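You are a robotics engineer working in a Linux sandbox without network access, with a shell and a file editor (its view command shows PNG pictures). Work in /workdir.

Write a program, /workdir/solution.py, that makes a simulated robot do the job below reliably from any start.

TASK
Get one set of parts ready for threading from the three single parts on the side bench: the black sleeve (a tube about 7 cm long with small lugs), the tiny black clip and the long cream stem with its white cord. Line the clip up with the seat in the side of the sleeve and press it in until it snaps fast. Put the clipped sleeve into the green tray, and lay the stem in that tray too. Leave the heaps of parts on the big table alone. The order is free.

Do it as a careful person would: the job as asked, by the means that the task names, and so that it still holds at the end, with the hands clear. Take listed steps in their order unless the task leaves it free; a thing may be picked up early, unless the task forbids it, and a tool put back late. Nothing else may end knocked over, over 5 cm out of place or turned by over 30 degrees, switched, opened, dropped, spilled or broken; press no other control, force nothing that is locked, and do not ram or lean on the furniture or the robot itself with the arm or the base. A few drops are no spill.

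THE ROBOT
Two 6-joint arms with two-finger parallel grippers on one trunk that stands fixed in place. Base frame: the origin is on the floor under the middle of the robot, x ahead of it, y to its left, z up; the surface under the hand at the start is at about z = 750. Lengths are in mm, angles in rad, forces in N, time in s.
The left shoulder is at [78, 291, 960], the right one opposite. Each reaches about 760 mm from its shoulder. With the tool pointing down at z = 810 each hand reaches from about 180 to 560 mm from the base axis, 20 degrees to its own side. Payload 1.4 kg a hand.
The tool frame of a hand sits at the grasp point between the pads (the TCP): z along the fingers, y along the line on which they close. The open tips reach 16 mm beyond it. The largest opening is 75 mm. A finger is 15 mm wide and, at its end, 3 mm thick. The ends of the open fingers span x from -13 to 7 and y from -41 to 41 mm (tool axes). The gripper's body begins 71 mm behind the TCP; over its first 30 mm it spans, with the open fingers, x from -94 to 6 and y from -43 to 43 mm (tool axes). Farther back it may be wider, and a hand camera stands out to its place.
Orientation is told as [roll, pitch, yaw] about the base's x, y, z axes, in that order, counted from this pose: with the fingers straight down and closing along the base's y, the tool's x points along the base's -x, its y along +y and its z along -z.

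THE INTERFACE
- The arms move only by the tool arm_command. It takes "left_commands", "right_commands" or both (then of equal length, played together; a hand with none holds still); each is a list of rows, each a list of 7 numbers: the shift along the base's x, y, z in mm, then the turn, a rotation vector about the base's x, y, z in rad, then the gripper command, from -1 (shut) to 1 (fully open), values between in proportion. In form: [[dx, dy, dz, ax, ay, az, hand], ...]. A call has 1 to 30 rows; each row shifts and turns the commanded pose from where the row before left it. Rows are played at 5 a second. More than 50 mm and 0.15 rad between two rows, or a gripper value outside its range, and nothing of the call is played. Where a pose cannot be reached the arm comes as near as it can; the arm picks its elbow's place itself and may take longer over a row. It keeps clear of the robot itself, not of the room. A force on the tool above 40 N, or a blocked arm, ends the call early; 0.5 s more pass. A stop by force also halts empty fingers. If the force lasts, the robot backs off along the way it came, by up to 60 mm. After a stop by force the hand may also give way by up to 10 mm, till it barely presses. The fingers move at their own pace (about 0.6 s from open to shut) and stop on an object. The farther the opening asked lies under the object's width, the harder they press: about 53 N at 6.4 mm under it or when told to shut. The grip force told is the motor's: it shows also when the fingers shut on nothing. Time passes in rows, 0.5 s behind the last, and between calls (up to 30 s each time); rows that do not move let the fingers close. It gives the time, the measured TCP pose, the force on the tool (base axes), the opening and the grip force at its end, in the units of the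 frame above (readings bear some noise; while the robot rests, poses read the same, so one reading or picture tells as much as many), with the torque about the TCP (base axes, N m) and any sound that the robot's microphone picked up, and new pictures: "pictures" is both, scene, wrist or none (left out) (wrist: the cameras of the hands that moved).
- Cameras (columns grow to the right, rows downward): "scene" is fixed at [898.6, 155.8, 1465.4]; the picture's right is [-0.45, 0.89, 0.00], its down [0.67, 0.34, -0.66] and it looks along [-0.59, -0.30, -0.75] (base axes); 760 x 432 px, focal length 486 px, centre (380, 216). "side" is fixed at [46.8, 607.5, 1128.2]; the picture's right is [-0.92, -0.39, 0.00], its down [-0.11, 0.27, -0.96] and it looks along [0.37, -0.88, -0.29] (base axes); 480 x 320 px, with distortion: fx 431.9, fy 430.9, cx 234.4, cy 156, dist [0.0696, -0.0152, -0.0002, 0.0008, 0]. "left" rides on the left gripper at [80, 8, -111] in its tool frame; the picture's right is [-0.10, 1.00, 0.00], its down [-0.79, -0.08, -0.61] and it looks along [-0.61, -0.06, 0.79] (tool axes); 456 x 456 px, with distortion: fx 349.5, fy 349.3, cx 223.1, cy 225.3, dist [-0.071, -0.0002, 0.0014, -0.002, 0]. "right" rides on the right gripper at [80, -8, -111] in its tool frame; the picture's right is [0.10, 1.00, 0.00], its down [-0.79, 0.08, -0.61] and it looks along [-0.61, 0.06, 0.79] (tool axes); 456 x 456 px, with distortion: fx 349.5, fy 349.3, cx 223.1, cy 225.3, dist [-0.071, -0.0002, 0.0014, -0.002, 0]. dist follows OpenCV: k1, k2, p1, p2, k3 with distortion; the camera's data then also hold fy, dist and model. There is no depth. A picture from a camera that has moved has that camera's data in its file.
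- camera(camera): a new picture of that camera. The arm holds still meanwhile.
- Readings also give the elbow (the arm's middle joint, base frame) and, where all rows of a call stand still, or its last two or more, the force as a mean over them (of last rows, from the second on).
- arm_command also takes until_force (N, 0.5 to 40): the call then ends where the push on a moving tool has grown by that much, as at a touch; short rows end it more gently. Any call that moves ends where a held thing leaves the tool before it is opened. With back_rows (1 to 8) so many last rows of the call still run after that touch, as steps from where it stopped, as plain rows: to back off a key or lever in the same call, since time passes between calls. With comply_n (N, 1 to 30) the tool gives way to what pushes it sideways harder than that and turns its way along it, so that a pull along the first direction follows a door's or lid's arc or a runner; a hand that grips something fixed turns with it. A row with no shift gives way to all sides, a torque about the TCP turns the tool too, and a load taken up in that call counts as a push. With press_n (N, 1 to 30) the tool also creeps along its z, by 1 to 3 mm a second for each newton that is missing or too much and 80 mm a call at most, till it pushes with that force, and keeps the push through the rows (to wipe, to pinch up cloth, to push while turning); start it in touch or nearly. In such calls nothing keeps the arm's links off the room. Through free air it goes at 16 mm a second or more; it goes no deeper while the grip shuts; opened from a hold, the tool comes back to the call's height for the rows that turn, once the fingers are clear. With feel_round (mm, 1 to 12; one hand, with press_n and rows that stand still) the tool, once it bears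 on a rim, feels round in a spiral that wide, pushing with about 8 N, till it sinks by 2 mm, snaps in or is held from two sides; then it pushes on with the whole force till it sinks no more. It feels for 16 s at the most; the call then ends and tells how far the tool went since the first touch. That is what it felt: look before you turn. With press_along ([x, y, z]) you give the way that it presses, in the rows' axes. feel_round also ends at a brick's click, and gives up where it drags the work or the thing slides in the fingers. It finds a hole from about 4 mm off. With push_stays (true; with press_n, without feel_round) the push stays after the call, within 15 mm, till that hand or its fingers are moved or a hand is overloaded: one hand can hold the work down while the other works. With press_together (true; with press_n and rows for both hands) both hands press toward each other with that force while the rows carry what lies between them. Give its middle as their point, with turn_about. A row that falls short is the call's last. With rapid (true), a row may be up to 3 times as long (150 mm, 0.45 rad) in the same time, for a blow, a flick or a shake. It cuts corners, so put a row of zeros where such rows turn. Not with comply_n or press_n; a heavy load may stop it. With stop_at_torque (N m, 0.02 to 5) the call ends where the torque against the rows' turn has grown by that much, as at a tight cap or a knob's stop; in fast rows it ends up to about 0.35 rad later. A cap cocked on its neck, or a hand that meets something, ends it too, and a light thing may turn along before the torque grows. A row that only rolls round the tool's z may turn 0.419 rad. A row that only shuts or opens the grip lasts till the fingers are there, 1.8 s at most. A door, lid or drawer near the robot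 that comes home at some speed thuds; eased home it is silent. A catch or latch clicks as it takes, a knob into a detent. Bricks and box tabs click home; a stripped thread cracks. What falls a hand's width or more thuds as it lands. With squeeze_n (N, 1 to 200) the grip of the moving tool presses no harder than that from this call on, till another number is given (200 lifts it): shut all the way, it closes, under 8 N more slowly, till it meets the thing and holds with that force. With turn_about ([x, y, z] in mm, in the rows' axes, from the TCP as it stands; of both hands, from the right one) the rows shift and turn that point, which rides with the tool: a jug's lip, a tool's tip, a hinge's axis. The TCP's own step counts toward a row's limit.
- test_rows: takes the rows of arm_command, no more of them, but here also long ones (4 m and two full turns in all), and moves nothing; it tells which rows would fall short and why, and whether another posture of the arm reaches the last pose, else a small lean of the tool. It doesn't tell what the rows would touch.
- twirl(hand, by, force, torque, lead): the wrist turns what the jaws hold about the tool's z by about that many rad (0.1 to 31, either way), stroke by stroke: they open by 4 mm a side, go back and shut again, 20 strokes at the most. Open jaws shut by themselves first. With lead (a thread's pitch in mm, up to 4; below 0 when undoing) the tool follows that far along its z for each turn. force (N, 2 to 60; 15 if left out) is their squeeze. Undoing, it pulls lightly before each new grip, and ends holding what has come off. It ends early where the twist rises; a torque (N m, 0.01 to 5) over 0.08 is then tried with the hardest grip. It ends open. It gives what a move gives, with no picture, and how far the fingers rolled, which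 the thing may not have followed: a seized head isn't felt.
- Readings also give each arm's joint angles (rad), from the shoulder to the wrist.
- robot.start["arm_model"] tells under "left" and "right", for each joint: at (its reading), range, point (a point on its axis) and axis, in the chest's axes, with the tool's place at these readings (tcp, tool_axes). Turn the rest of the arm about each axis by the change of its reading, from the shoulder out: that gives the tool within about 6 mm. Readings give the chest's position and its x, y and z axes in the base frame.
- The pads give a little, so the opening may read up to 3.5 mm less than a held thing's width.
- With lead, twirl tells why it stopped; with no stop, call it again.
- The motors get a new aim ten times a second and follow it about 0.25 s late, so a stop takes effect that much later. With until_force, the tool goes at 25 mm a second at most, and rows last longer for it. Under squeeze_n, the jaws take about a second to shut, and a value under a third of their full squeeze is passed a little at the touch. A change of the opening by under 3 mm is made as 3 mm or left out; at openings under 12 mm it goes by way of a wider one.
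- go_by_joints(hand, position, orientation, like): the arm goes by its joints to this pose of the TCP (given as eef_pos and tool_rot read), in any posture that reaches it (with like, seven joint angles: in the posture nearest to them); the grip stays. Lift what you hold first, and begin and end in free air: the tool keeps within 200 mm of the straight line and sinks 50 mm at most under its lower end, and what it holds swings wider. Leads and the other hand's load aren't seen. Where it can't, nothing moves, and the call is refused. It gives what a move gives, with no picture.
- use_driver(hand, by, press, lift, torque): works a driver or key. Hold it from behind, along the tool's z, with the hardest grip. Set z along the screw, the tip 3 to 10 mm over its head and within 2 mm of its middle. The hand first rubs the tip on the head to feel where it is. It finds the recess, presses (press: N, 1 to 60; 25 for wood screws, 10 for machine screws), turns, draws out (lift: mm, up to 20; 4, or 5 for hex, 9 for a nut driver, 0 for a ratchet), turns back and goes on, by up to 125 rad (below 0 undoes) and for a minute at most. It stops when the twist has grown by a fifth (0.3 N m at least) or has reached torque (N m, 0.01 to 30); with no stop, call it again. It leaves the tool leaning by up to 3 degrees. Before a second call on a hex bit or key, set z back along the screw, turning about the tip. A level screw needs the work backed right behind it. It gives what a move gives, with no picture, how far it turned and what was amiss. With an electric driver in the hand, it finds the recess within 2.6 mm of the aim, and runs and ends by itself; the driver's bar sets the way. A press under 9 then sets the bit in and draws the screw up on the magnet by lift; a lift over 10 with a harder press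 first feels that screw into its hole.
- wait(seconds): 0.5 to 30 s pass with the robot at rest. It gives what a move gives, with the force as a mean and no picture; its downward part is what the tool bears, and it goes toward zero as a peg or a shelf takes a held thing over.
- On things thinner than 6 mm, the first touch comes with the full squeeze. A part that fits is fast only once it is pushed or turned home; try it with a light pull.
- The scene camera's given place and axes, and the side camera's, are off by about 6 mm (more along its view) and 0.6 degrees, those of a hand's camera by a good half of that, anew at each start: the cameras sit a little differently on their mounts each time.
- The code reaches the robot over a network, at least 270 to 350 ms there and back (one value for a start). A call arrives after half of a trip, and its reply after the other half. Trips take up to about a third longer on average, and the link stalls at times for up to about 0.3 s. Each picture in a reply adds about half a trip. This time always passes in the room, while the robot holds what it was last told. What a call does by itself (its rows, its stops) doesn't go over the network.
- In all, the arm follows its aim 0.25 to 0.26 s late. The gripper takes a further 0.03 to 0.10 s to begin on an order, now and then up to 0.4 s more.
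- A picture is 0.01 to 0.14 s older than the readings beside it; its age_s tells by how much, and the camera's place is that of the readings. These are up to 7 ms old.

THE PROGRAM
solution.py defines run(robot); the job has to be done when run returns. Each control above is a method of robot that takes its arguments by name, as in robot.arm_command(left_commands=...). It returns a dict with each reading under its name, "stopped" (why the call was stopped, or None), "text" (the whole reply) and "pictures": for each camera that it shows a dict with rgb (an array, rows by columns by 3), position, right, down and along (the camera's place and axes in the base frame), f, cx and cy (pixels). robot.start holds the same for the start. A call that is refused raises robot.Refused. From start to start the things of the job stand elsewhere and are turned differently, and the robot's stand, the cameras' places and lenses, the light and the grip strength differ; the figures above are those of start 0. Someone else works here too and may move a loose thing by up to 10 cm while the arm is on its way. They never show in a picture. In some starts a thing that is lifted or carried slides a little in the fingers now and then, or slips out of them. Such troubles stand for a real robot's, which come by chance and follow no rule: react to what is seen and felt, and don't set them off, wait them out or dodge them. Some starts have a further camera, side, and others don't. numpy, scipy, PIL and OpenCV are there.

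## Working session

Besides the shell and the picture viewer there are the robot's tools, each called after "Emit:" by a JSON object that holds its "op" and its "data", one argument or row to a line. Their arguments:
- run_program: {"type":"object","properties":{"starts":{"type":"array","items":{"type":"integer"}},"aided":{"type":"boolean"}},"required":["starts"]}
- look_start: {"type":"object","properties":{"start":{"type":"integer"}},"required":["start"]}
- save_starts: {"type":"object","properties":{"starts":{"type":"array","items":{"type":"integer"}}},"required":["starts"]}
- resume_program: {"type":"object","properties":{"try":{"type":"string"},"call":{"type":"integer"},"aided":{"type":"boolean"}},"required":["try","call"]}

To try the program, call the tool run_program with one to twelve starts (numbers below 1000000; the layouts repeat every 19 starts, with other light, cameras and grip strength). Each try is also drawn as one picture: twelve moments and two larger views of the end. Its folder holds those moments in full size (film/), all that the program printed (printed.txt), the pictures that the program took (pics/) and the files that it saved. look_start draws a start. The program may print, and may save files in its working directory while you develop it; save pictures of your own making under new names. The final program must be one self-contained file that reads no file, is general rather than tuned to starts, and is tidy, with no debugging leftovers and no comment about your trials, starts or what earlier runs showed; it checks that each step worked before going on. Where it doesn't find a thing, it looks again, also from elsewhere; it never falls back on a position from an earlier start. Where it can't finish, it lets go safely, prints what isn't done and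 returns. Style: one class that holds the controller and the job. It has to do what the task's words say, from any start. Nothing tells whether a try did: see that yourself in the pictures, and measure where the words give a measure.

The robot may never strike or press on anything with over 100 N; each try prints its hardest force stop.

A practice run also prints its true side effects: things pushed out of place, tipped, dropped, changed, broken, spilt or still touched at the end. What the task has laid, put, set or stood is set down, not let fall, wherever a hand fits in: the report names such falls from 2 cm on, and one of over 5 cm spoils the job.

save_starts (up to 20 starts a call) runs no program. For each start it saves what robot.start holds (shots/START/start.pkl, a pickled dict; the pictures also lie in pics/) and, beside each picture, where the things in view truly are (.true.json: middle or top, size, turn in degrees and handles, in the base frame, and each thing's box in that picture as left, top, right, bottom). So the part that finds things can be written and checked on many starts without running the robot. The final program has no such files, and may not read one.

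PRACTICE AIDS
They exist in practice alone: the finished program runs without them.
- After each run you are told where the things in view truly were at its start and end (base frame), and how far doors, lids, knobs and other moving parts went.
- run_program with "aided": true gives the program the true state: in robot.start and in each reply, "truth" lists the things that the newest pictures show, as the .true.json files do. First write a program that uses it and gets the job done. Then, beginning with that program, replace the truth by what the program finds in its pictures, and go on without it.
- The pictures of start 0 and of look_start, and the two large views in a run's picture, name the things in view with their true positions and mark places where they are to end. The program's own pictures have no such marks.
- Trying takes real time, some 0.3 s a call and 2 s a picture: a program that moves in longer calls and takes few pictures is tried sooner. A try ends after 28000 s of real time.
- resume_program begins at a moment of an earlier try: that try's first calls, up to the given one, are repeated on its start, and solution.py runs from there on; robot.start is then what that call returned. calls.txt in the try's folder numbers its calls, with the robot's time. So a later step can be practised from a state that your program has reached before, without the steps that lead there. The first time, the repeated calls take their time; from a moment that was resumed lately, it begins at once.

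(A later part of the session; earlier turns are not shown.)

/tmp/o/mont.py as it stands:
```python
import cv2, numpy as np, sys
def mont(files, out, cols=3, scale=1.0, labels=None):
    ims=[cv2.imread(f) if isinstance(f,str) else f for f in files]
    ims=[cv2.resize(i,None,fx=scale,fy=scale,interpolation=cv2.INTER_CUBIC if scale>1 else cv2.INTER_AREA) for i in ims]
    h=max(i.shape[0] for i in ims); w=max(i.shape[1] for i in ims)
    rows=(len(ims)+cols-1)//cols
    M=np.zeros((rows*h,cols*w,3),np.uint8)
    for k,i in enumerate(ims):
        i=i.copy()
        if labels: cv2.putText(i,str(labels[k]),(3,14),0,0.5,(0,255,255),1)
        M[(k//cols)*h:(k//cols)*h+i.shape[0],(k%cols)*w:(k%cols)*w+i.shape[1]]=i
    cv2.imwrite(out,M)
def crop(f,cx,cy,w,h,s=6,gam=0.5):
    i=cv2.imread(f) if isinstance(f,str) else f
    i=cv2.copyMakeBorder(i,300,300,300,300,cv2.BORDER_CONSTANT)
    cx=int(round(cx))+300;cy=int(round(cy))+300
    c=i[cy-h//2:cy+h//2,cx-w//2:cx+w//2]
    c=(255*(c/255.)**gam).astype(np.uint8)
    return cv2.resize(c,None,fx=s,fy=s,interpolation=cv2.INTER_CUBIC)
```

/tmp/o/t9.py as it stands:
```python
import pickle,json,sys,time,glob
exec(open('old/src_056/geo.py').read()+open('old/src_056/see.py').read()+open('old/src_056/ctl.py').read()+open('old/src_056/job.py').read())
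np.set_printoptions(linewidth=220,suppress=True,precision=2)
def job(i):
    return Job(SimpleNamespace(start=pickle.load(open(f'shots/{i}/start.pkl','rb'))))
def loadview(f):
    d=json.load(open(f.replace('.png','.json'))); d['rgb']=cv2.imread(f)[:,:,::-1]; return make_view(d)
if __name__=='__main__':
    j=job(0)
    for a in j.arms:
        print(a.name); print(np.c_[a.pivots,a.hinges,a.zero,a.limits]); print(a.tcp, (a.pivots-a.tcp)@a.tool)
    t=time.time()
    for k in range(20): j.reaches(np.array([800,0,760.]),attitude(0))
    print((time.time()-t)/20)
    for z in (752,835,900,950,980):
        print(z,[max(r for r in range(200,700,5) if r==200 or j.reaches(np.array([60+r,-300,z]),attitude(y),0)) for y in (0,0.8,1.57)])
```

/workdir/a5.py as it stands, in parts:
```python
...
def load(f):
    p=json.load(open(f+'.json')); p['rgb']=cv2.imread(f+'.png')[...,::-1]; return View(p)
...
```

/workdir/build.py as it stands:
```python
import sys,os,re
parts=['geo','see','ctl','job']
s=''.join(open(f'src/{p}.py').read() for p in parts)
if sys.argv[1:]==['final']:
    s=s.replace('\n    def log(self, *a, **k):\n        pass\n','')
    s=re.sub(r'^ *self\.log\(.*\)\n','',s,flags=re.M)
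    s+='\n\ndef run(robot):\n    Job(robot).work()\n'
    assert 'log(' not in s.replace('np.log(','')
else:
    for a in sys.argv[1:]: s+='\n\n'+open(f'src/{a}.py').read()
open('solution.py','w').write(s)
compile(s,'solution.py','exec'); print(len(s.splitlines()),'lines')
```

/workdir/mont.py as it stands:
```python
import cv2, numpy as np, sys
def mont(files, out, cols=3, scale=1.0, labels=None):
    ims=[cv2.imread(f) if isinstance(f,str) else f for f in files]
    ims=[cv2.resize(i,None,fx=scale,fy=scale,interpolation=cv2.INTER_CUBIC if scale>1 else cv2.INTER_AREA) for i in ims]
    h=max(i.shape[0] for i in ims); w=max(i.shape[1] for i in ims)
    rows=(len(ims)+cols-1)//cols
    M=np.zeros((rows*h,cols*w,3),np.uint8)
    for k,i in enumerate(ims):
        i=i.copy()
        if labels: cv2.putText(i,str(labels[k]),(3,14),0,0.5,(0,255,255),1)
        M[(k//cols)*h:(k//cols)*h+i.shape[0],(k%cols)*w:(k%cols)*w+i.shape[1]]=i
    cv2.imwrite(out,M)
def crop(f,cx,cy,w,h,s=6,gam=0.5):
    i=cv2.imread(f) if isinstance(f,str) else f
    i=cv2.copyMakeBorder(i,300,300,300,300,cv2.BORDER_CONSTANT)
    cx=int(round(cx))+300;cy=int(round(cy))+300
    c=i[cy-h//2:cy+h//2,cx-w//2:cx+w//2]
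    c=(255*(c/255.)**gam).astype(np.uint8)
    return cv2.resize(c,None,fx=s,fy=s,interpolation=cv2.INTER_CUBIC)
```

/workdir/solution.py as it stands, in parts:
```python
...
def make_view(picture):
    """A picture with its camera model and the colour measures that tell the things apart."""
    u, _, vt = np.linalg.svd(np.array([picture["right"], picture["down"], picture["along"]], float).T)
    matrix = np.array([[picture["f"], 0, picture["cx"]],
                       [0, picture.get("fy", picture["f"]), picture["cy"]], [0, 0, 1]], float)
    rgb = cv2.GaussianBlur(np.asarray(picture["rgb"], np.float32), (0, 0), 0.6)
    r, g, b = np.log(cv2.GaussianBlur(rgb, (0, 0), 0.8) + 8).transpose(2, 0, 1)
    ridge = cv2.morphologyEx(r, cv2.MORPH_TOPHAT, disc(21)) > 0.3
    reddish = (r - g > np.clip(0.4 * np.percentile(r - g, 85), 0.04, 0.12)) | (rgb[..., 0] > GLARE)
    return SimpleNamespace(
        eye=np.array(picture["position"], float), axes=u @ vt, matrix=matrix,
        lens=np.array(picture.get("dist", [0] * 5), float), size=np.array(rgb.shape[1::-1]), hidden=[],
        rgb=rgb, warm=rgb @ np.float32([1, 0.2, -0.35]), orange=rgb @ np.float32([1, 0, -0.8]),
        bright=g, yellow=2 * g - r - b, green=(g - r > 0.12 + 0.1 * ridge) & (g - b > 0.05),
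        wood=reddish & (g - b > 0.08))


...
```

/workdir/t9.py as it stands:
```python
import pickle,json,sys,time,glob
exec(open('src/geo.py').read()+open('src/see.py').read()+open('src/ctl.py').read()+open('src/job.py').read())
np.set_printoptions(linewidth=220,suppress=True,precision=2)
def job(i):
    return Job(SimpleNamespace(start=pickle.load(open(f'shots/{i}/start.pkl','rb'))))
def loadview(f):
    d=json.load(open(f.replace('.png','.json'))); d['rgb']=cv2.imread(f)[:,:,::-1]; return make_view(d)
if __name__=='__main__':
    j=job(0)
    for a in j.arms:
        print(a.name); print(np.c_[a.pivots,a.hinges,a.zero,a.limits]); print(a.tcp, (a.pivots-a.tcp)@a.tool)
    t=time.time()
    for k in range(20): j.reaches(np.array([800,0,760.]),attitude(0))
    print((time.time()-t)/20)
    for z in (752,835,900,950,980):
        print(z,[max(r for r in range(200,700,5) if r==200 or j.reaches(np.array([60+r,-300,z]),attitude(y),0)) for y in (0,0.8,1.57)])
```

Emit:
{"op": "run_program", "data": {
  "starts": [1030,1031,1032,1033,1034,1035,1036,1037,1038,1039,1040,1041]
}}

```text
start 1030: the program ran to its end; ended at 323 s after 213 calls; force stops 2, the hardest at 40 N; side effects: none; picture: runs/087_start1030/film.png
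truly, at the start (base frame, mm): spare black sleeve middle [432.0, 133.0, 758.0], turned 14.0 degrees; green tray middle [575.0, -123.0, 776.0], turned 2.0 degrees; spare stem middle [439.0, -24.0, 754.0], turned 10.0 degrees; stem's tied cord middle [339.0, -141.0, 752.0]; loose clip middle [330.0, 120.0, 752.0], turned 180.0 degrees
truly, at the end (base frame, mm): spare black sleeve middle [650.0, -50.0, 762.0], turned -92.0 degrees; green tray middle [585.0, -126.0, 772.0], turned 0.0 degrees; spare stem middle [558.0, -144.0, 759.0], turned 88.0 degrees
truly, parts that move: white tip turns from 0 (shut) to 90 (open) degrees: -1.2 at the start, -90 to -0.7 on the way, -1.2 at the end
Setback: the hand has met something.
Setback: stopped in row 3 (left hand): the force on the tool passed its limit at 40 N (the readings are from after the stop); the commanded pose is now the measured one.
Setback: the left arm fell short.
Setback: the left arm fell short.
Setback: the left arm fell short.
Done.

start 1031: the program ran to its end; ended at 359 s after 232 calls; force stops 0; side effects: none; picture: runs/087_start1031/film.png
truly, at the start (base frame, mm): spare black sleeve middle [394.0, 142.0, 758.0], turned -62.0 degrees; green tray middle [525.0, -173.0, 776.0], turned 2.0 degrees; spare stem middle [389.0, -74.0, 754.0], turned 10.0 degrees; loose clip middle [280.0, 70.0, 752.0], turned 180.0 degrees; stem's tied cord middle [289.0, -191.0, 752.0]
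truly, at the end (base frame, mm): spare black sleeve middle [579.0, -104.0, 762.0], turned -93.0 degrees; green tray middle [522.0, -172.0, 772.0], turned 0.0 degrees; spare stem middle [491.0, -185.0, 759.0], turned -89.0 degrees; white tip middle [493.0, -299.0, 757.0], turned to -1.2 degrees (shut 0.0, open 90.0); stem's tied cord middle [478.0, -113.0, 756.0]
truly, parts that move: white tip turns from 0 (shut) to 90 (open) degrees: -1.2 at the start, -1.2 to -1.2 on the way, -1.2 at the end
Setback: the sleeve is out of reach.
Setback: the sleeve is out of reach.
Setback: the sleeve is out of reach.
Done.

start 1032: the program ran to its end; ended at 382 s after 244 calls; force stops 0; side effects: none; picture: runs/087_start1032/film.png
truly, at the start (base frame, mm): spare black sleeve middle [256.0, -53.0, 758.0], turned 83.0 degrees; green tray middle [520.0, -176.0, 776.0], turned 3.0 degrees; spare stem middle [383.0, -77.0, 754.0], turned 7.0 degrees; loose clip middle [280.0, 70.0, 752.0], turned 180.0 degrees; stem's tied cord middle [246.0, -161.0, 760.0]; steel scoop middle [800.0, -400.0, 771.0], turned 0.0 degrees
truly, at the end (base frame, mm): spare black sleeve middle [538.0, -144.0, 762.0], turned 95.0 degrees; green tray middle [520.0, -194.0, 772.0], turned 4.0 degrees; spare stem middle [492.0, -211.0, 758.0], turned -87.0 degrees; white tip middle [488.0, -321.0, 757.0], turned to -55.8 degrees (shut 0.0, open 90.0); stem's tied cord middle [467.0, -139.0, 755.0]; loose clip middle [538.0, -142.0, 771.0], turned 94.0 degrees
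truly, parts that move: white tip turns from 0 (shut) to 90 (open) degrees: 0.6 at the start, -55.9 to 2.6 on the way, -55.8 at the end
Setback: stopped in row 5 (right hand): the held thing left the tool; the commanded pose is now the measured one.
Done.

start 1033: the program ran to its end; ended at 375 s after 232 calls; force stops 0; side effects: none; picture: runs/087_start1033/film.png
truly, at the start (base frame, mm): spare black sleeve middle [367.0, -20.0, 758.0], turned -142.0 degrees; green tray middle [623.0, 126.0, 776.0], turned 92.0 degrees; spare stem middle [524.0, -11.0, 754.0], turned 100.0 degrees; loose clip middle [380.0, -120.0, 752.0], turned -90.0 degrees
truly, at the end (base frame, mm): spare black sleeve middle [529.0, 147.0, 762.0], turned 2.0 degrees; green tray middle [573.0, 171.0, 772.0], turned 89.0 degrees; spare stem middle [574.0, 216.0, 758.0], turned -176.0 degrees; white tip middle [459.0, 208.0, 757.0], turned to 1.6 degrees (shut 0.0, open 90.0); loose clip middle [531.0, 147.0, 771.0], turned 1.0 degrees
truly, parts that move: white tip turns from 0 (shut) to 90 (open) degrees: -1.2 at the start, -69.1 to 1.6 on the way, 1.6 at the end
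Setback: the tray has been moved.
Done.

start 1034: the program ran to its end; ended at 324 s after 202 calls; force stops 0; side effects: none; picture: runs/087_start1034/film.png
truly, at the start (base frame, mm): spare black sleeve middle [400.0, 204.0, 758.0], turned 168.0 degrees; green tray middle [575.0, -73.0, 776.0], turned 2.0 degrees; spare stem middle [439.0, 26.0, 754.0], turned 10.0 degrees; stem's tied cord middle [339.0, -91.0, 752.0]; loose clip middle [330.0, 170.0, 752.0], turned 180.0 degrees
truly, at the end (base frame, mm): spare black sleeve middle [600.0, -19.0, 762.0], turned 93.0 degrees; green tray middle [574.0, -87.0, 772.0], turned 2.0 degrees; spare stem middle [541.0, -53.0, 759.0], turned 89.0 degrees; stem's tied cord middle [582.0, -139.0, 756.0]
truly, parts that move: white tip turns from 0 (shut) to 90 (open) degrees: -1.2 at the start, -88.3 to -1.2 on the way, -1.2 at the end
Done.

start 1035: the program ran to its end; ended at 324 s after 199 calls; force stops 0; side effects: none; picture: runs/087_start1035/film.png
truly, at the start (base frame, mm): spare black sleeve middle [288.0, -89.0, 758.0], turned -64.0 degrees; green tray middle [575.0, -223.0, 776.0], turned 2.0 degrees; spare stem middle [439.0, -124.0, 754.0], turned 10.0 degrees; stem's tied cord middle [339.0, -241.0, 752.0]; loose clip middle [330.0, 20.0, 752.0], turned 180.0 degrees
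truly, at the end (base frame, mm): spare black sleeve middle [597.0, -309.0, 762.0], turned -91.0 degrees; green tray middle [571.0, -227.0, 772.0], turned 1.0 degrees; spare stem middle [535.0, -247.0, 759.0], turned -87.0 degrees; white tip middle [540.0, -362.0, 757.0], turned to -1.2 degrees (shut 0.0, open 90.0); stem's tied cord middle [527.0, -179.0, 756.0]; loose clip middle [597.0, -311.0, 771.0], turned -90.0 degrees
truly, parts that move: white tip turns from 0 (shut) to 90 (open) degrees: -1.2 at the start, -88.1 to -1.2 on the way, -1.2 at the end
Done.

start 1036: the program ran to its end; ended at 331 s after 222 calls; force stops 0; side effects: none; picture: runs/087_start1036/film.png
truly, at the start (base frame, mm): spare black sleeve middle [265.0, -5.0, 758.0], turned 52.0 degrees; green tray middle [525.0, -173.0, 776.0], turned 2.0 degrees; spare stem middle [389.0, -74.0, 754.0], turned 10.0 degrees; loose clip middle [280.0, 70.0, 752.0], turned 180.0 degrees; stem's tied cord middle [289.0, -191.0, 752.0]
truly, at the end (base frame, mm): spare black sleeve middle [555.0, -83.0, 762.0], turned 95.0 degrees; green tray middle [527.0, -181.0, 772.0], turned 1.0 degrees; spare stem middle [500.0, -167.0, 759.0], turned 90.0 degrees; stem's tied cord middle [541.0, -246.0, 756.0]; white tip middle [500.0, -53.0, 757.0], turned to -1.2 degrees (shut 0.0, open 90.0); loose clip middle [555.0, -81.0, 771.0], turned -85.0 degrees
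truly, parts that move: white tip turns from 0 (shut) to 90 (open) degrees: -1.2 at the start, -76.9 to -1.2 on the way, -1.2 at the end
Done.

start 1037: the program ran to its end; ended at 343 s after 220 calls; force stops 0; side effects: none; picture: runs/087_start1037/film.png
truly, at the start (base frame, mm): spare black sleeve middle [382.0, -16.0, 758.0], turned 28.0 degrees; green tray middle [623.0, 125.0, 776.0], turned 92.0 degrees; spare stem middle [524.0, -11.0, 754.0], turned 100.0 degrees; loose clip middle [380.0, -120.0, 752.0], turned -90.0 degrees; stem's tied cord middle [641.0, -111.0, 752.0]
truly, at the end (base frame, mm): spare black sleeve middle [553.0, 153.0, 762.0], turned 2.0 degrees; green tray middle [619.0, 135.0, 772.0], turned 93.0 degrees; spare stem middle [621.0, 105.0, 759.0], turned -177.0 degrees; white tip middle [507.0, 99.0, 757.0], turned to -1.2 degrees (shut 0.0, open 90.0); loose clip middle [555.0, 153.0, 771.0], turned -177.0 degrees
truly, parts that move: white tip turns from 0 (shut) to 90 (open) degrees: -1.2 at the start, -69.1 to -1.2 on the way, -1.2 at the end
Done.

start 1038: the program ran to its end; ended at 321 s after 195 calls; force stops 0; side effects: none; picture: runs/087_start1038/film.png
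truly, at the start (base frame, mm): spare black sleeve middle [420.0, 150.0, 758.0], turned 7.0 degrees; green tray middle [575.0, -73.0, 776.0], turned 2.0 degrees; spare stem middle [439.0, 26.0, 754.0], turned 10.0 degrees; loose clip middle [330.0, 170.0, 752.0], turned 180.0 degrees; stem's tied cord middle [339.0, -91.0, 752.0]
truly, at the end (base frame, mm): spare black sleeve middle [632.0, -6.0, 762.0], turned -91.0 degrees; green tray middle [572.0, -82.0, 772.0], turned 1.0 degrees; spare stem middle [543.0, -84.0, 759.0], turned 90.0 degrees; stem's tied cord middle [571.0, -195.0, 755.0]
truly, parts that move: white tip turns from 0 (shut) to 90 (open) degrees: -1.2 at the start, -90 to -1.1 on the way, -1.2 at the end
Done.

start 1039: the program ran to its end; ended at 311 s after 207 calls; force stops 0; side effects: none; picture: runs/087_start1039/film.png
truly, at the start (base frame, mm): spare black sleeve middle [384.0, 51.0, 758.0], turned -85.0 degrees; green tray middle [525.0, -173.0, 776.0], turned 2.0 degrees; spare stem middle [389.0, -74.0, 754.0], turned 10.0 degrees; loose clip middle [280.0, 70.0, 752.0], turned 180.0 degrees; stem's tied cord middle [289.0, -191.0, 752.0]
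truly, at the end (base frame, mm): spare black sleeve middle [550.0, -100.0, 762.0], turned -84.0 degrees; green tray middle [521.0, -179.0, 772.0], turned 2.0 degrees; spare stem middle [489.0, -166.0, 759.0], turned 90.0 degrees; stem's tied cord middle [542.0, -254.0, 756.0]; white tip middle [490.0, -51.0, 757.0], turned to -1.2 degrees (shut 0.0, open 90.0); loose clip middle [550.0, -102.0, 771.0], turned 95.0 degrees
truly, parts that move: white tip turns from 0 (shut) to 90 (open) degrees: -1.2 at the start, -76.3 to -1.2 on the way, -1.2 at the end
Done.

start 1040: the program ran to its end; ended at 333 s after 227 calls; force stops 0; side effects: none; picture: runs/087_start1040/film.png
truly, at the start (base frame, mm): spare black sleeve middle [332.0, 80.0, 758.0], turned -102.0 degrees; green tray middle [525.0, -173.0, 776.0], turned 2.0 degrees; spare stem middle [389.0, -74.0, 754.0], turned 10.0 degrees; stem's tied cord middle [289.0, -191.0, 752.0]; loose clip middle [280.0, 70.0, 752.0], turned 180.0 degrees
truly, at the end (base frame, mm): spare black sleeve middle [553.0, -134.0, 762.0], turned -84.0 degrees; green tray middle [524.0, -177.0, 772.0], turned 1.0 degrees; spare stem middle [493.0, -175.0, 759.0], turned 91.0 degrees; stem's tied cord middle [537.0, -263.0, 756.0]; white tip middle [490.0, -60.0, 757.0], turned to -1.2 degrees (shut 0.0, open 90.0); loose clip middle [554.0, -136.0, 771.0], turned 96.0 degrees
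truly, parts that move: white tip turns from 0 (shut) to 90 (open) degrees: -1.2 at the start, -77.7 to -0.5 on the way, -1.2 at the end
Done.

start 1041: the program ran to its end; ended at 311 s after 191 calls; force stops 0; side effects: none; picture: runs/087_start1041/film.png
truly, at the start (base frame, mm): spare black sleeve middle [439.0, 100.0, 758.0], turned 50.0 degrees; green tray middle [525.0, -123.0, 776.0], turned 2.0 degrees; spare stem middle [389.0, -24.0, 754.0], turned 10.0 degrees; stem's tied cord middle [289.0, -141.0, 752.0]
truly, at the end (base frame, mm): spare black sleeve middle [555.0, -68.0, 762.0], turned -89.0 degrees; green tray middle [524.0, -131.0, 772.0], turned 1.0 degrees; spare stem middle [492.0, -169.0, 759.0], turned 90.0 degrees; stem's tied cord middle [535.0, -235.0, 756.0]; white tip middle [492.0, -55.0, 757.0], turned to -1.2 degrees (shut 0.0, open 90.0)
truly, parts that move: white tip turns from 0 (shut) to 90 (open) degrees: -1.2 at the start, -82.9 to -1.2 on the way, -1.2 at the end
Done.
```

View /workdir/runs/087_start1030/film.png

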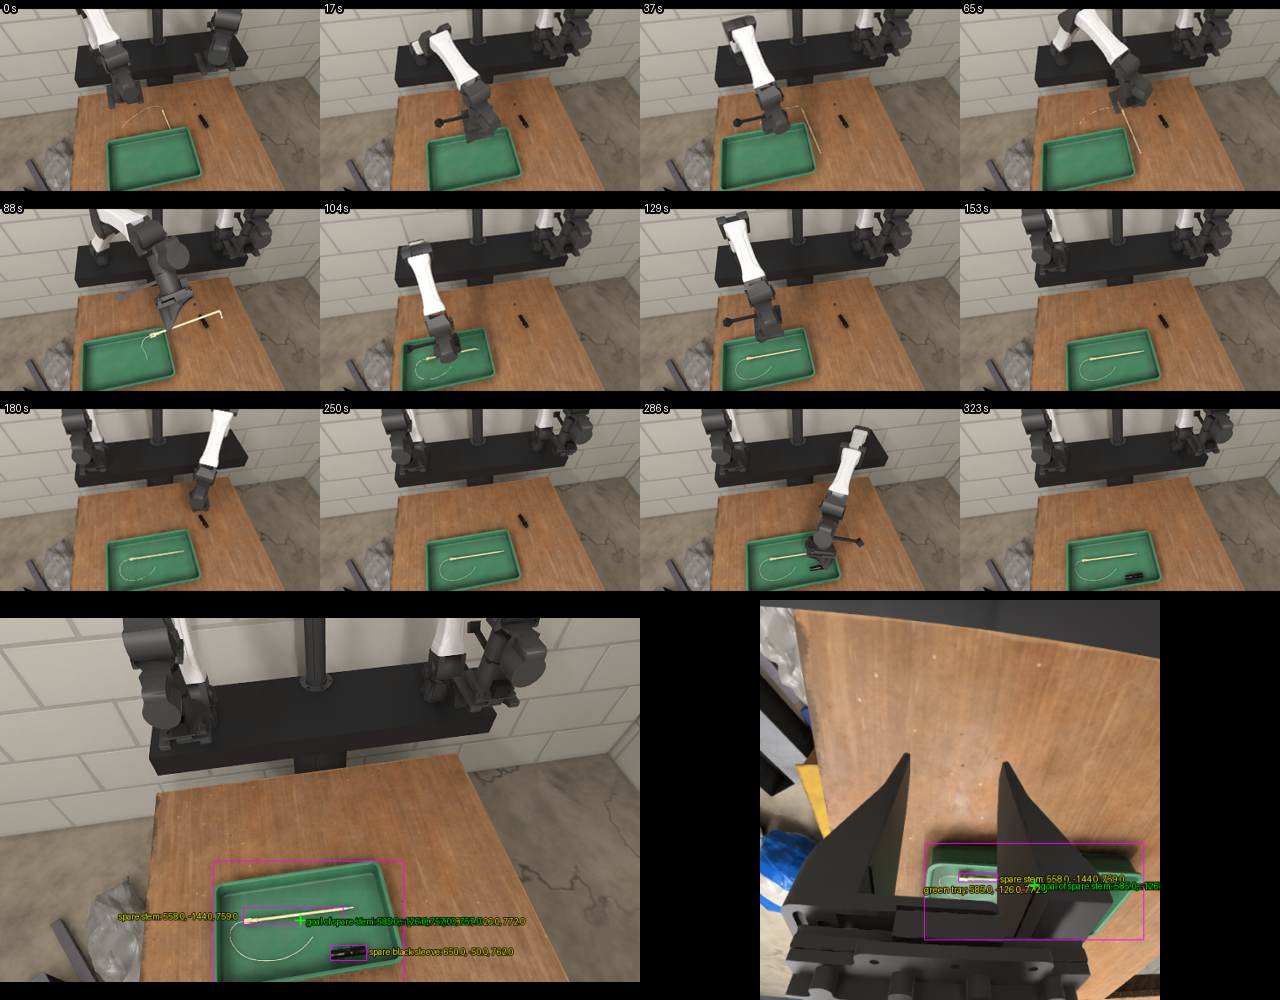

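```bash
cd /workdir && cp solution.py old/solution_087.py; ls runs/087_start1030/pics | grep png | tr '\n' ' '; cat runs/087_start1030/calls.txt | sed 's/ s arm_command/a/; s/ s camera/C/' | tr '\n' ';'; cat runs/087_start1030/printed.txt
```

```text
000_left.png 000_right.png 000_scene.png 000_side.png 003_scene.png 004_scene.png 007_right.png 009_right.png 011_right.png 014_right.png 015_scene.png 043_scene.png 044_scene.png 048_right.png 050_right.png 052_right.png 055_right.png 060_right.png 072_scene.png 076_scene.png 077_right.png 079_scene.png 090_right.png 093_scene.png 096_right.png 099_right.png 101_right.png 103_right.png 104_scene.png 120_scene.png 121_scene.png 122_scene.png 124_left.png 126_left.png 128_left.png 131_left.png 133_left.png 137_left.png 141_left.png 149_left.png 154_left.png 158_left.png 159_left.png 163_left.png 166_left.png 169_left.png 177_left.png 181_left.png 184_left.png 193_scene.png 194_scene.png 197_left.png 203_left.png 216_scene.png 217_left.png 228_left.png 243_scene.png 1 1.9a;2 4.0a;3 4.4C;4 5.0C;5 11.0a;6 11.3C;7 12.8a;8 13.2C;9 14.8a;10 15.2C;11 16.8a;12 17.1C;13 17.6C;14 19.7a;15 21.3a;16 22.4a;17 23.4a;18 24.6a;19 26.2a;20 27.6a;21 29.4a;22 31.0a;23 32.5a;24 33.7a;25 36.8a;26 38.0a;27 39.8a;28 41.6a;29 42.9a;30 43.9a;31 45.8a;32 47.6a;33 48.9a;34 49.9a;35 53.6a;36 54.0C;37 54.5C;38 57.8a;39 59.7a;40 60.1C;41 61.5a;42 61.8C;43 63.5a;44 63.8C;45 65.4a;46 65.8C;47 67.9a;48 69.2a;49 70.4a;50 70.8C;51 72.3a;52 73.8a;53 75.3a;54 76.3a;55 78.2a;56 80.0a;57 81.3a;58 83.5a;59 87.9a;60 88.2C;61 92.0a;62 95.2a;63 95.5C;64 96.1C;65 97.9a;66 98.3C;67 99.8a;68 100.8a;69 102.5a;70 103.5a;71 105.4a;72 107.2a;73 108.5a;74 110.3a;75 110.7C;76 112.0a;77 115.7a;78 116.0C;79 120.2a;80 122.0a;81 122.4C;82 123.8a;83 124.2C;84 125.8a;85 126.2C;86 127.8a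;87 128.1C;88 128.7C;89 130.7a;90 132.2a;91 133.3a;92 135.0a;93 136.8a;94 139.7a;95 141.0a;96 142.1a;97 144.8a;98 146.7a;99 147.7a;100 148.8a;101 152.4a;102 152.8C;103 153.3C;104 153.8C;105 156.7a;106 157.1C;107 158.5a;108 158.8C;109 160.4a;110 160.8C;111 162.4a;112 162.8C;113 165.7a;114 166.1C;115 168.2a;116 169.5a;117 170.7a;118 171.0C;119 173.3a;120 175.0a;121 175.3C;122 176.9a;123 180.2a;124 181.8a;125 182.9a;126 184.4a;127 187.7a;128 188.0C;129 189.2a;130 191.0a;131 192.9a;132 193.2C;133 194.5a;134 196.1a;135 197.2a;136 197.6C;137 198.7C;138 200.4a;139 203.7a;140 204.0C;141 205.7a;142 209.0a;143 209.3C;144 211.1a;145 214.3a;146 214.6C;147 215.9a;148 217.8a;149 219.3a;150 221.1a;151 222.6a;152 225.8a;153 226.2C;154 227.9a;155 231.4a;156 231.7C;157 233.4a;158 236.7a;159 237.1C;160 239.2a;161 240.7a;162 242.1a;163 244.2a;164 246.0a;165 247.3a;166 249.9a;167 250.3C;168 250.9C;169 255.0a;170 257.0a;171 257.4C;172 261.0a;173 262.7a;174 263.9a;175 265.1a;176 265.4C;177 267.6a;178 268.7a;179 270.1a;180 272.2a;181 273.3a;182 275.2a;183 277.1a;184 278.6a;185 283.5a;186 284.6a;187 285.8a;188 286.2C;189 286.7C;190 288.1a;191 290.4a;192 292.1a;193 293.8a;194 295.1a;195 296.9a;196 299.0a;197 300.1a;198 301.9a;199 302.4C;200 303.8a;201 305.4a;202 307.1a;203 308.1a;204 309.5a;205 310.6a;206 311.9a;207 313.2a;208 314.2a;209 315.3a;210 316.5a;211 317.8a;212 322.1a;213 322.4C;Setback: the hand has met something.
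Setback: stopped in row 3 (left hand): the force on the tool passed its limit at 40 N (the readings are from after the stop); the commanded pose is now the measured one.
Setback: the left arm fell short.
Setback: the left arm fell short.
Setback: the left arm fell short.
Done.
```

```bash
cd /workdir && cat > solution.py <<'EOF'
def run(robot):
    s=robot.start
    print(s['text'][:1200])
    for k in s:
        if k.startswith('left_'): print(k,s[k])
    for c in ('scene','left','side'):
        try: robot.camera(camera=c)
        except Exception as e: print(e)
EOF
python3 - <<'EOF'
from mont import mont
import cv2
d='runs/087_start1030/pics/'
mont([cv2.imread(d+'216_scene.png'),cv2.imread(d+'243_scene.png'),cv2.imread(d+'217_left.png'),cv2.imread(d+'228_left.png')],'v/b.png',2,1)
EOF
```

```text
(no output)
```

Emit:
{"op": "resume_program", "data": {
  "try": "087_start1030",
  "call": 198,
  "aided": true
}}

```text
start 1030: the program ran to its end; ended at 304 s after 3 calls; force stops 0; side effects: none; picture: runs/088_start1030/film.png
truly, at the start (base frame, mm): spare black sleeve middle [432.0, 133.0, 758.0], turned 14.0 degrees; green tray middle [575.0, -123.0, 776.0], turned 2.0 degrees; spare stem middle [439.0, -24.0, 754.0], turned 10.0 degrees; stem's tied cord middle [339.0, -141.0, 752.0]; loose clip middle [330.0, 120.0, 752.0], turned 180.0 degrees
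truly, at the end (base frame, mm): spare black sleeve middle [652.0, -55.0, 762.0], turned -92.0 degrees; green tray middle [588.0, -131.0, 772.0], turned 0.0 degrees; spare stem middle [560.0, -149.0, 759.0], turned 88.0 degrees; loose clip middle [652.0, -57.0, 771.0], turned 89.0 degrees; white tip middle [563.0, -35.0, 757.0], turned to -1.2 degrees (shut 0.0, open 90.0); stem's tied cord middle [612.0, -216.0, 755.0]; steel scoop middle [850.0, -350.0, 771.0], turned 0.0 degrees
truly, parts that move: white tip turns from 0 (shut) to 90 (open) degrees: -1.2 at the start, -1.2 to -1.2 on the way, -1.2 at the end
clock: 301.9
left_eef_pos: [628.8, -31.8, 833.3]
left_tool_rot: [0.586, -0.305, -1.726]
left_force: [4.7, -3.2, -0.8]
left_mean force: [-2.72, 1.81, 0.06]
left_moment: [0.02, 0.01, -0.02]
left_finger_gap: 50.2
left_finger_force: 0.1
left_joint angles: [0.586, 1.344, 0.0, 0.394, 0.75, 1.574, -1.047]
left_elbow: [291.1, 147.0, 1019.0]
right_eef_pos: [212.3, -297.5, 966.5]
right_tool_rot: [0.025, -0.028, -0.028]
right_force: [0.3, 0.5, 0.4]
right_mean force: [0.3, 0.02, 0.03]
right_moment: [-0.03, 0.01, 0.03]
right_finger_gap: 45.1
right_finger_force: 0.2
right_joint angles: [-0.014, -0.319, 0.0, 2.142, 1.292, 1.546, 0.014]
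right_elbow: [-3.0, -298.9, 1210.9]
left joints allow a turn about the tool's z of: [0.873, 0.0]
chest position: [0.1, 0.1, 959.8]
chest axes: [[1.0, 0.0, 0.0], [0.0, 1.0, 0.0], [0.0, 0.0, 1.0]]
left_eef_pos [628.8, -31.8, 833.3]
left_tool_rot [0.586, -0.305, -1.726]
left_force [4.7, -3.2, -0.8]
left_mean force [-2.72, 1.81, 0.06]
left_moment [0.02, 0.01, -0.02]
left_finger_gap 50.2
left_finger_force 0.1
left_joint angles [0.586, 1.344, 0.0, 0.394, 0.75, 1.574, -1.047]
left_elbow [291.1, 147.0, 1019.0]
```

View /workdir/v/b.png

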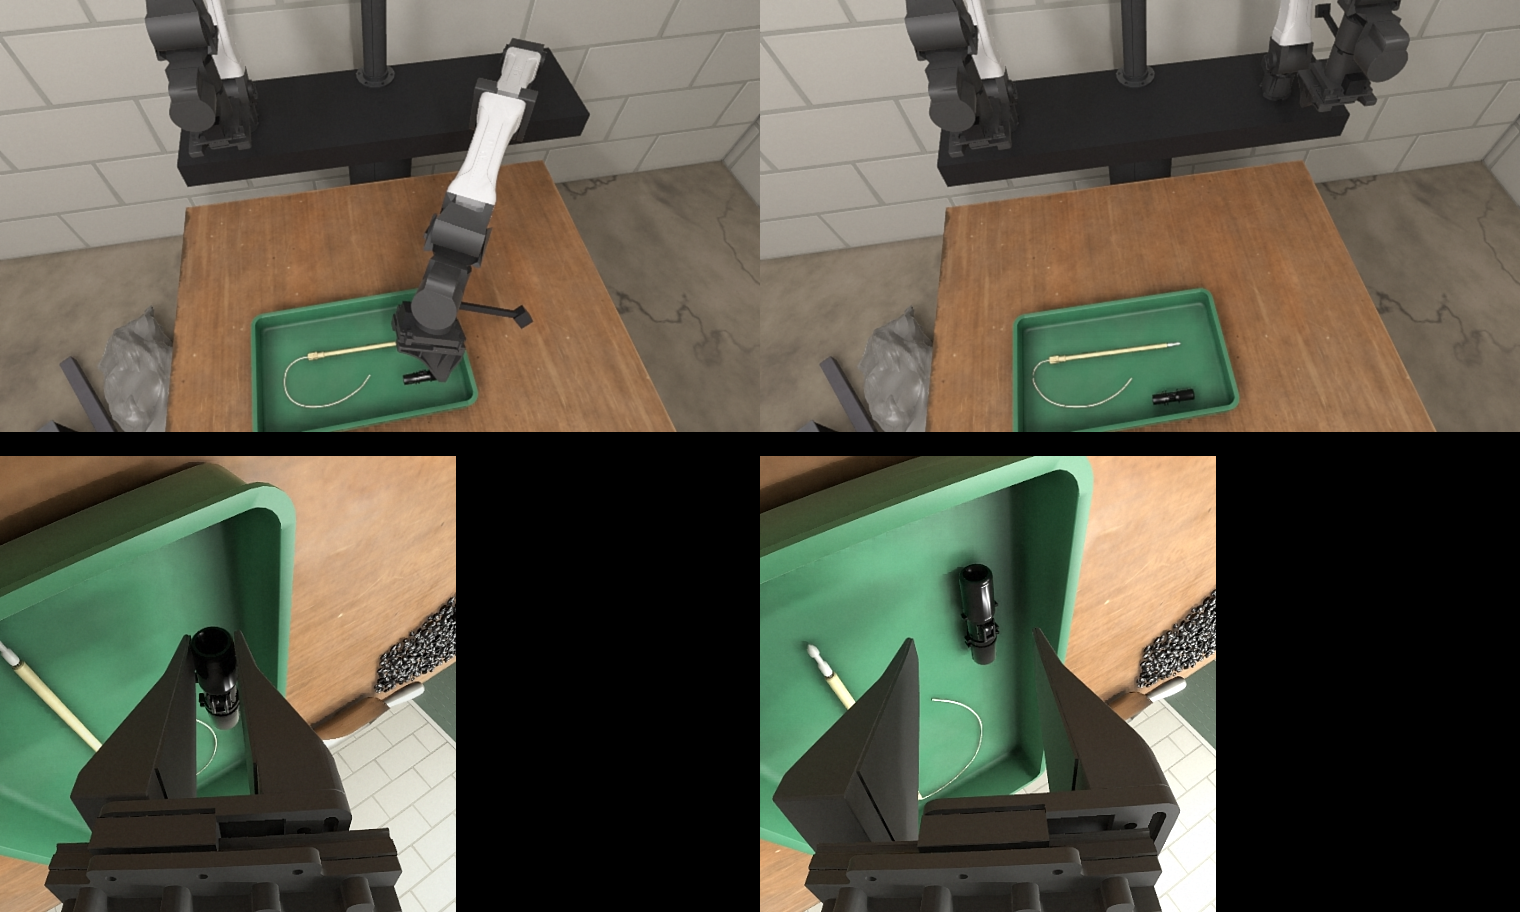

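```bash
cd /workdir; cat > solution.py <<'EOF'
def run(robot):
    s=robot.start
    print('\n'.join(l for l in s['text'].split('\n') if not l.startswith(('right_','chest'))))
    robot.camera(camera='scene')
EOF
python3 - <<'EOF'
from t9 import *
j=job(0)
for a in j.arms: print(a.name); print(np.c_[a.pivots,a.hinges,a.zero,a.limits])
EOF
```

```text
left
[[  59.9   299.9   919.1     0.      0.     -1.      0.46   -2.58    3.02]
 [  77.8   291.    960.      0.44    0.9     0.      0.51   -1.54    2.06]
 [ 192.4   234.4  1191.      0.44    0.9     0.      1.41    0.03    3.05]
 [ 417.3   123.4  1164.2     0.44    0.9     0.      1.22   -1.54    1.54]
 [ 452.8   105.9  1090.2     0.9    -0.44    0.      1.56    0.03    3.11]
 [ 417.3   123.1  1054.9     0.      0.01    1.      0.45   -2.06    2.06]]
right
[[  59.9  -300.1   919.1     0.      0.      1.      0.31   -2.58    3.02]
 [  78.9  -294.    960.     -0.3     0.95    0.      0.27   -1.54    2.06]
 [ 146.7  -272.3  1214.2    -0.3     0.95    0.      1.57    0.03    3.05]
 [ 386.8  -195.6  1206.5    -0.3     0.95    0.      1.3    -1.54    1.54]
 [ 424.5  -183.5  1132.5    -0.95   -0.3    -0.      1.56    0.03    3.11]
 [ 386.8  -195.4  1097.2    -0.      0.01   -1.      0.31   -2.06    2.06]]
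```

Emit:
{"op": "resume_program", "data": {
  "try": "087_start1030",
  "call": 200
}}

```text
start 1030: the program ran to its end; ended at 304 s after 1 calls; force stops 0; side effects: none; picture: runs/089_start1030/film.png
truly, at the start (base frame, mm): spare black sleeve middle [432.0, 133.0, 758.0], turned 14.0 degrees; green tray middle [575.0, -123.0, 776.0], turned 2.0 degrees; spare stem middle [439.0, -24.0, 754.0], turned 10.0 degrees; stem's tied cord middle [339.0, -141.0, 752.0]; loose clip middle [330.0, 120.0, 752.0], turned 180.0 degrees
truly, at the end (base frame, mm): spare black sleeve middle [652.0, -55.0, 762.0], turned -92.0 degrees; green tray middle [588.0, -131.0, 772.0], turned 0.0 degrees; spare stem middle [560.0, -149.0, 759.0], turned 88.0 degrees; loose clip middle [652.0, -57.0, 771.0], turned 89.0 degrees; white tip middle [563.0, -35.0, 757.0], turned to -1.2 degrees (shut 0.0, open 90.0); stem's tied cord middle [612.0, -216.0, 755.0]; steel scoop middle [850.0, -350.0, 771.0], turned 0.0 degrees
truly, parts that move: white tip turns from 0 (shut) to 90 (open) degrees: -1.2 at the start, -1.2 to -1.2 on the way, -1.2 at the end
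clock: 303.8
left_eef_pos: [610.9, -19.9, 813.1]
left_tool_rot: [0.482, -0.258, -1.697]
left_force: [-19.5, 12.8, -3.9]
left_moment: [0.02, 0.0, 0.01]
left_finger_gap: 50.2
left_finger_force: 0.1
left_joint angles: [0.586, 1.384, 0.0, 0.342, 0.874, 1.574, -1.047]
left_elbow: [292.9, 144.9, 1009.1]
left joints allow a turn about the tool's z of: [0.873, 0.0]
```

Emit:
{"op": "resume_program", "data": {
  "try": "087_start1030",
  "call": 201
}}

```text
start 1030: the program ran to its end; ended at 306 s after 1 calls; force stops 0; side effects: none; picture: runs/090_start1030/film.png
truly, at the start (base frame, mm): spare black sleeve middle [432.0, 133.0, 758.0], turned 14.0 degrees; green tray middle [575.0, -123.0, 776.0], turned 2.0 degrees; spare stem middle [439.0, -24.0, 754.0], turned 10.0 degrees; stem's tied cord middle [339.0, -141.0, 752.0]; loose clip middle [330.0, 120.0, 752.0], turned 180.0 degrees
truly, at the end (base frame, mm): spare black sleeve middle [652.0, -55.0, 762.0], turned -92.0 degrees; green tray middle [588.0, -131.0, 772.0], turned 0.0 degrees; spare stem middle [560.0, -149.0, 759.0], turned 88.0 degrees; white tip middle [563.0, -35.0, 757.0], turned to -1.2 degrees (shut 0.0, open 90.0); loose clip middle [652.0, -57.0, 771.0], turned 89.0 degrees; stem's tied cord middle [612.0, -216.0, 755.0]; steel scoop middle [850.0, -350.0, 771.0], turned 0.0 degrees
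truly, parts that move: white tip turns from 0 (shut) to 90 (open) degrees: -1.2 at the start, -1.2 to -1.2 on the way, -1.2 at the end
clock: 305.4
left_eef_pos: [617.8, -25.1, 841.1]
left_tool_rot: [0.531, -0.286, -1.711]
left_force: [-3.3, 2.1, 1.6]
left_moment: [-0.05, -0.08, -0.02]
left_finger_gap: 50.2
left_finger_force: 0.1
left_joint angles: [0.586, 1.36, 0.0, 0.304, 0.881, 1.571, -1.045]
left_elbow: [291.9, 145.9, 1015.1]
left joints allow a turn about the tool's z of: [0.873, 0.0]
```

Emit:
{"op": "resume_program", "data": {
  "try": "087_start1030",
  "call": 202
}}

```text
start 1030: the program ran to its end; ended at 308 s after 1 calls; force stops 0; side effects: none; picture: runs/091_start1030/film.png
truly, at the start (base frame, mm): spare black sleeve middle [432.0, 133.0, 758.0], turned 14.0 degrees; green tray middle [575.0, -123.0, 776.0], turned 2.0 degrees; spare stem middle [439.0, -24.0, 754.0], turned 10.0 degrees; stem's tied cord middle [339.0, -141.0, 752.0]; loose clip middle [330.0, 120.0, 752.0], turned 180.0 degrees
truly, at the end (base frame, mm): spare black sleeve middle [652.0, -55.0, 762.0], turned -92.0 degrees; green tray middle [588.0, -131.0, 772.0], turned 0.0 degrees; spare stem middle [560.0, -149.0, 759.0], turned 88.0 degrees; white tip middle [563.0, -35.0, 757.0], turned to -1.2 degrees (shut 0.0, open 90.0); loose clip middle [652.0, -57.0, 771.0], turned 89.0 degrees; stem's tied cord middle [612.0, -216.0, 755.0]; steel scoop middle [850.0, -350.0, 771.0], turned 0.0 degrees
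truly, parts that move: white tip turns from 0 (shut) to 90 (open) degrees: -1.2 at the start, -1.2 to -1.2 on the way, -1.2 at the end
clock: 307.1
left_eef_pos: [603.9, -16.0, 811.4]
left_tool_rot: [0.45, -0.246, -1.69]
left_force: [-23.7, 15.6, -2.1]
left_mean force: [-13.08, 8.65, -0.11]
left_moment: [-0.07, -0.09, -0.02]
left_finger_gap: 50.2
left_finger_force: 0.1
left_joint angles: [0.586, 1.358, 0.0, 0.389, 0.885, 1.571, -1.045]
left_elbow: [292.1, 146.0, 1016.0]
left joints allow a turn about the tool's z of: [0.873, 0.0]
```

```bash
cd /workdir && python3 build.py final && cat > t75.py <<'EOF'
import glob,pickle,os,re,sys,numpy as np
rows=[]
for d in sorted(glob.glob('runs/*')):
    if d[5:8]<(sys.argv[1] if sys.argv[1:] else '068') or not os.path.exists(d+'/log.pkl'): continue
    log=pickle.load(open(d+'/log.pkl','rb')); L=open(d+'/more.txt').read().split('\n')
    best=(9,0,'')
    for n,(k,kw,o) in enumerate(log):
        for h in ('left','right'):
            q=o.get(h+'_joint angles')
            if q is not None and q[3]<best[0]: best=(q[3],n+1,h,o[h+'_eef_pos'],np.linalg.norm(o[h+'_force']))
    ctx=[l for l in L if (m:=re.match(r'\[(\d+)\] \w (clasp|walls|stowed|search tray)',l)) and int(m[1])<=best[1]]
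    rows.append((best,d[5:],ctx[-1][:70] if ctx else '',sum('out of reach' in l or 'fell short' in l for l in L)))
rows.sort(key=lambda r:r[0][0])
print(len(rows),np.percentile([r[0][0] for r in rows],[1,5,10,25,50,75]))
for r in rows[:28]: print(r[1],np.round(r[0][0],2),r[0][1:4],round(r[0][4]),r[2],r[3])
EOF
python3 t75.py
```

```text
1535 lines
179 [0.3586 0.4856 0.6102 0.795  0.859  0.921 ]
074_start284 0.3 (195, 'right', [592.1, -246.0, 828.4]) 4 [189] r clasp sleeve 18.2 [443.8  95.6 752.2] 2
082_start335 0.3 (42, 'left', [574.6, -0.3, 860.0]) 2 [39] l stowed sleeve True 3
075_start288 0.37 (168, 'right', [318.7, 93.4, 851.4]) 3 [160] l search tray 0 [ 526.5 -144.5  749.8    0.     0.     1.6] 3
071_start270 0.38 (190, 'left', [623.4, -50.5, 849.4]) 7 [183] l walls [  7.6 -15.4   0.    0.    0.    0. ] 0
080_start346 0.38 (205, 'left', [631.5, -41.6, 878.9]) 9 [204] l stowed sleeve True 0
073_start250 0.39 (123, 'right', [297.5, 103.6, 852.6]) 4 [115] l search tray 0 [ 508.7 -140.5  749.3    0.     0.     1.6] 3
074_start283 0.43 (216, 'left', [552.9, 188.5, 852.1]) 8 [211] l clasp tray 2.7 [431.6 352.6 771.3] 0
079_start328 0.43 (265, 'right', [658.5, -88.7, 849.2]) 7 [255] r walls [9.3 9.6 0.  0.  0.  0.1] 0
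083_start366 0.47 (186, 'right', [414.3, 112.2, 847.5]) 12 [174] l search tray 0 [ 510.4 -174.   750.1    0.     0.     1.6] 0
083_start376 0.49 (210, 'left', [551.0, -122.2, 867.0]) 12 [209] l stowed sleeve True 0
075_start289 0.49 (205, 'left', [620.7, -39.1, 870.0]) 14 [204] l stowed sleeve True 0
081_start359 0.51 (184, 'left', [526.9, 110.4, 857.4]) 13 [181] l clasp sleeve 18.5 [ 284.1 -100.5  759.6] 0
071_start271 0.52 (185, 'right', [336.1, 67.8, 910.8]) 13 [174] l search tray 0 [ 522.2 -171.8  750.3    0.     0.     1.6] 1
077_start306 0.56 (139, 'right', [351.7, 60.3, 891.1]) 12 [132] l search tray 0 [ 621.4 -116.7  749.9    0.     0.     1.5] 1
076_start289 0.56 (208, 'left', [618.8, -40.9, 842.2]) 4 [196] l walls [ 18.  -18.9   0.    0.    0.    0.1] 0
080_start347 0.56 (191, 'left', [570.6, -80.6, 857.1]) 14 [188] l clasp sleeve 18.2 [384.2 163.3 753.1] 0
078_start325 0.58 (209, 'left', [619.4, -9.7, 861.2]) 3 [208] l stowed sleeve True 0
077_start316 0.61 (205, 'left', [576.4, -64.9, 843.4]) 10 [204] l stowed sleeve True 0
075_start290 0.61 (217, 'left', [564.8, -81.7, 848.3]) 3 [216] l stowed sleeve True 2
079_start327 0.62 (206, 'left', [614.9, -40.7, 845.7]) 2 [205] l stowed sleeve True 0
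079_start331 0.62 (207, 'left', [613.6, -47.9, 838.0]) 10 [206] l stowed sleeve True 0
078_start318 0.63 (352, 'left', [402.3, 10.5, 899.8]) 12 [338] r search tray 0 [ 526.  -192.7  750.1    0.     0.     1.6] 0
077_start309 0.65 (194, 'left', [563.4, -80.1, 846.6]) 4 [193] l stowed sleeve True 0
074_start274 0.65 (199, 'left', [594.1, -16.1, 853.7]) 3 [198] l stowed sleeve True 0
082_start357 0.65 (44, 'left', [523.5, -88.4, 852.1]) 9 [43] l stowed sleeve True 0
077_start307 0.66 (202, 'left', [566.7, -32.5, 855.3]) 3 [201] l stowed sleeve True 0
068_start229 0.66 (203, 'right', [545.8, -149.4, 850.1]) 2 [202] r stowed sleeve True 0
080_start345 0.68 (198, 'left', [566.0, -40.5, 852.1]) 9 [197] l stowed sleeve True 0
```

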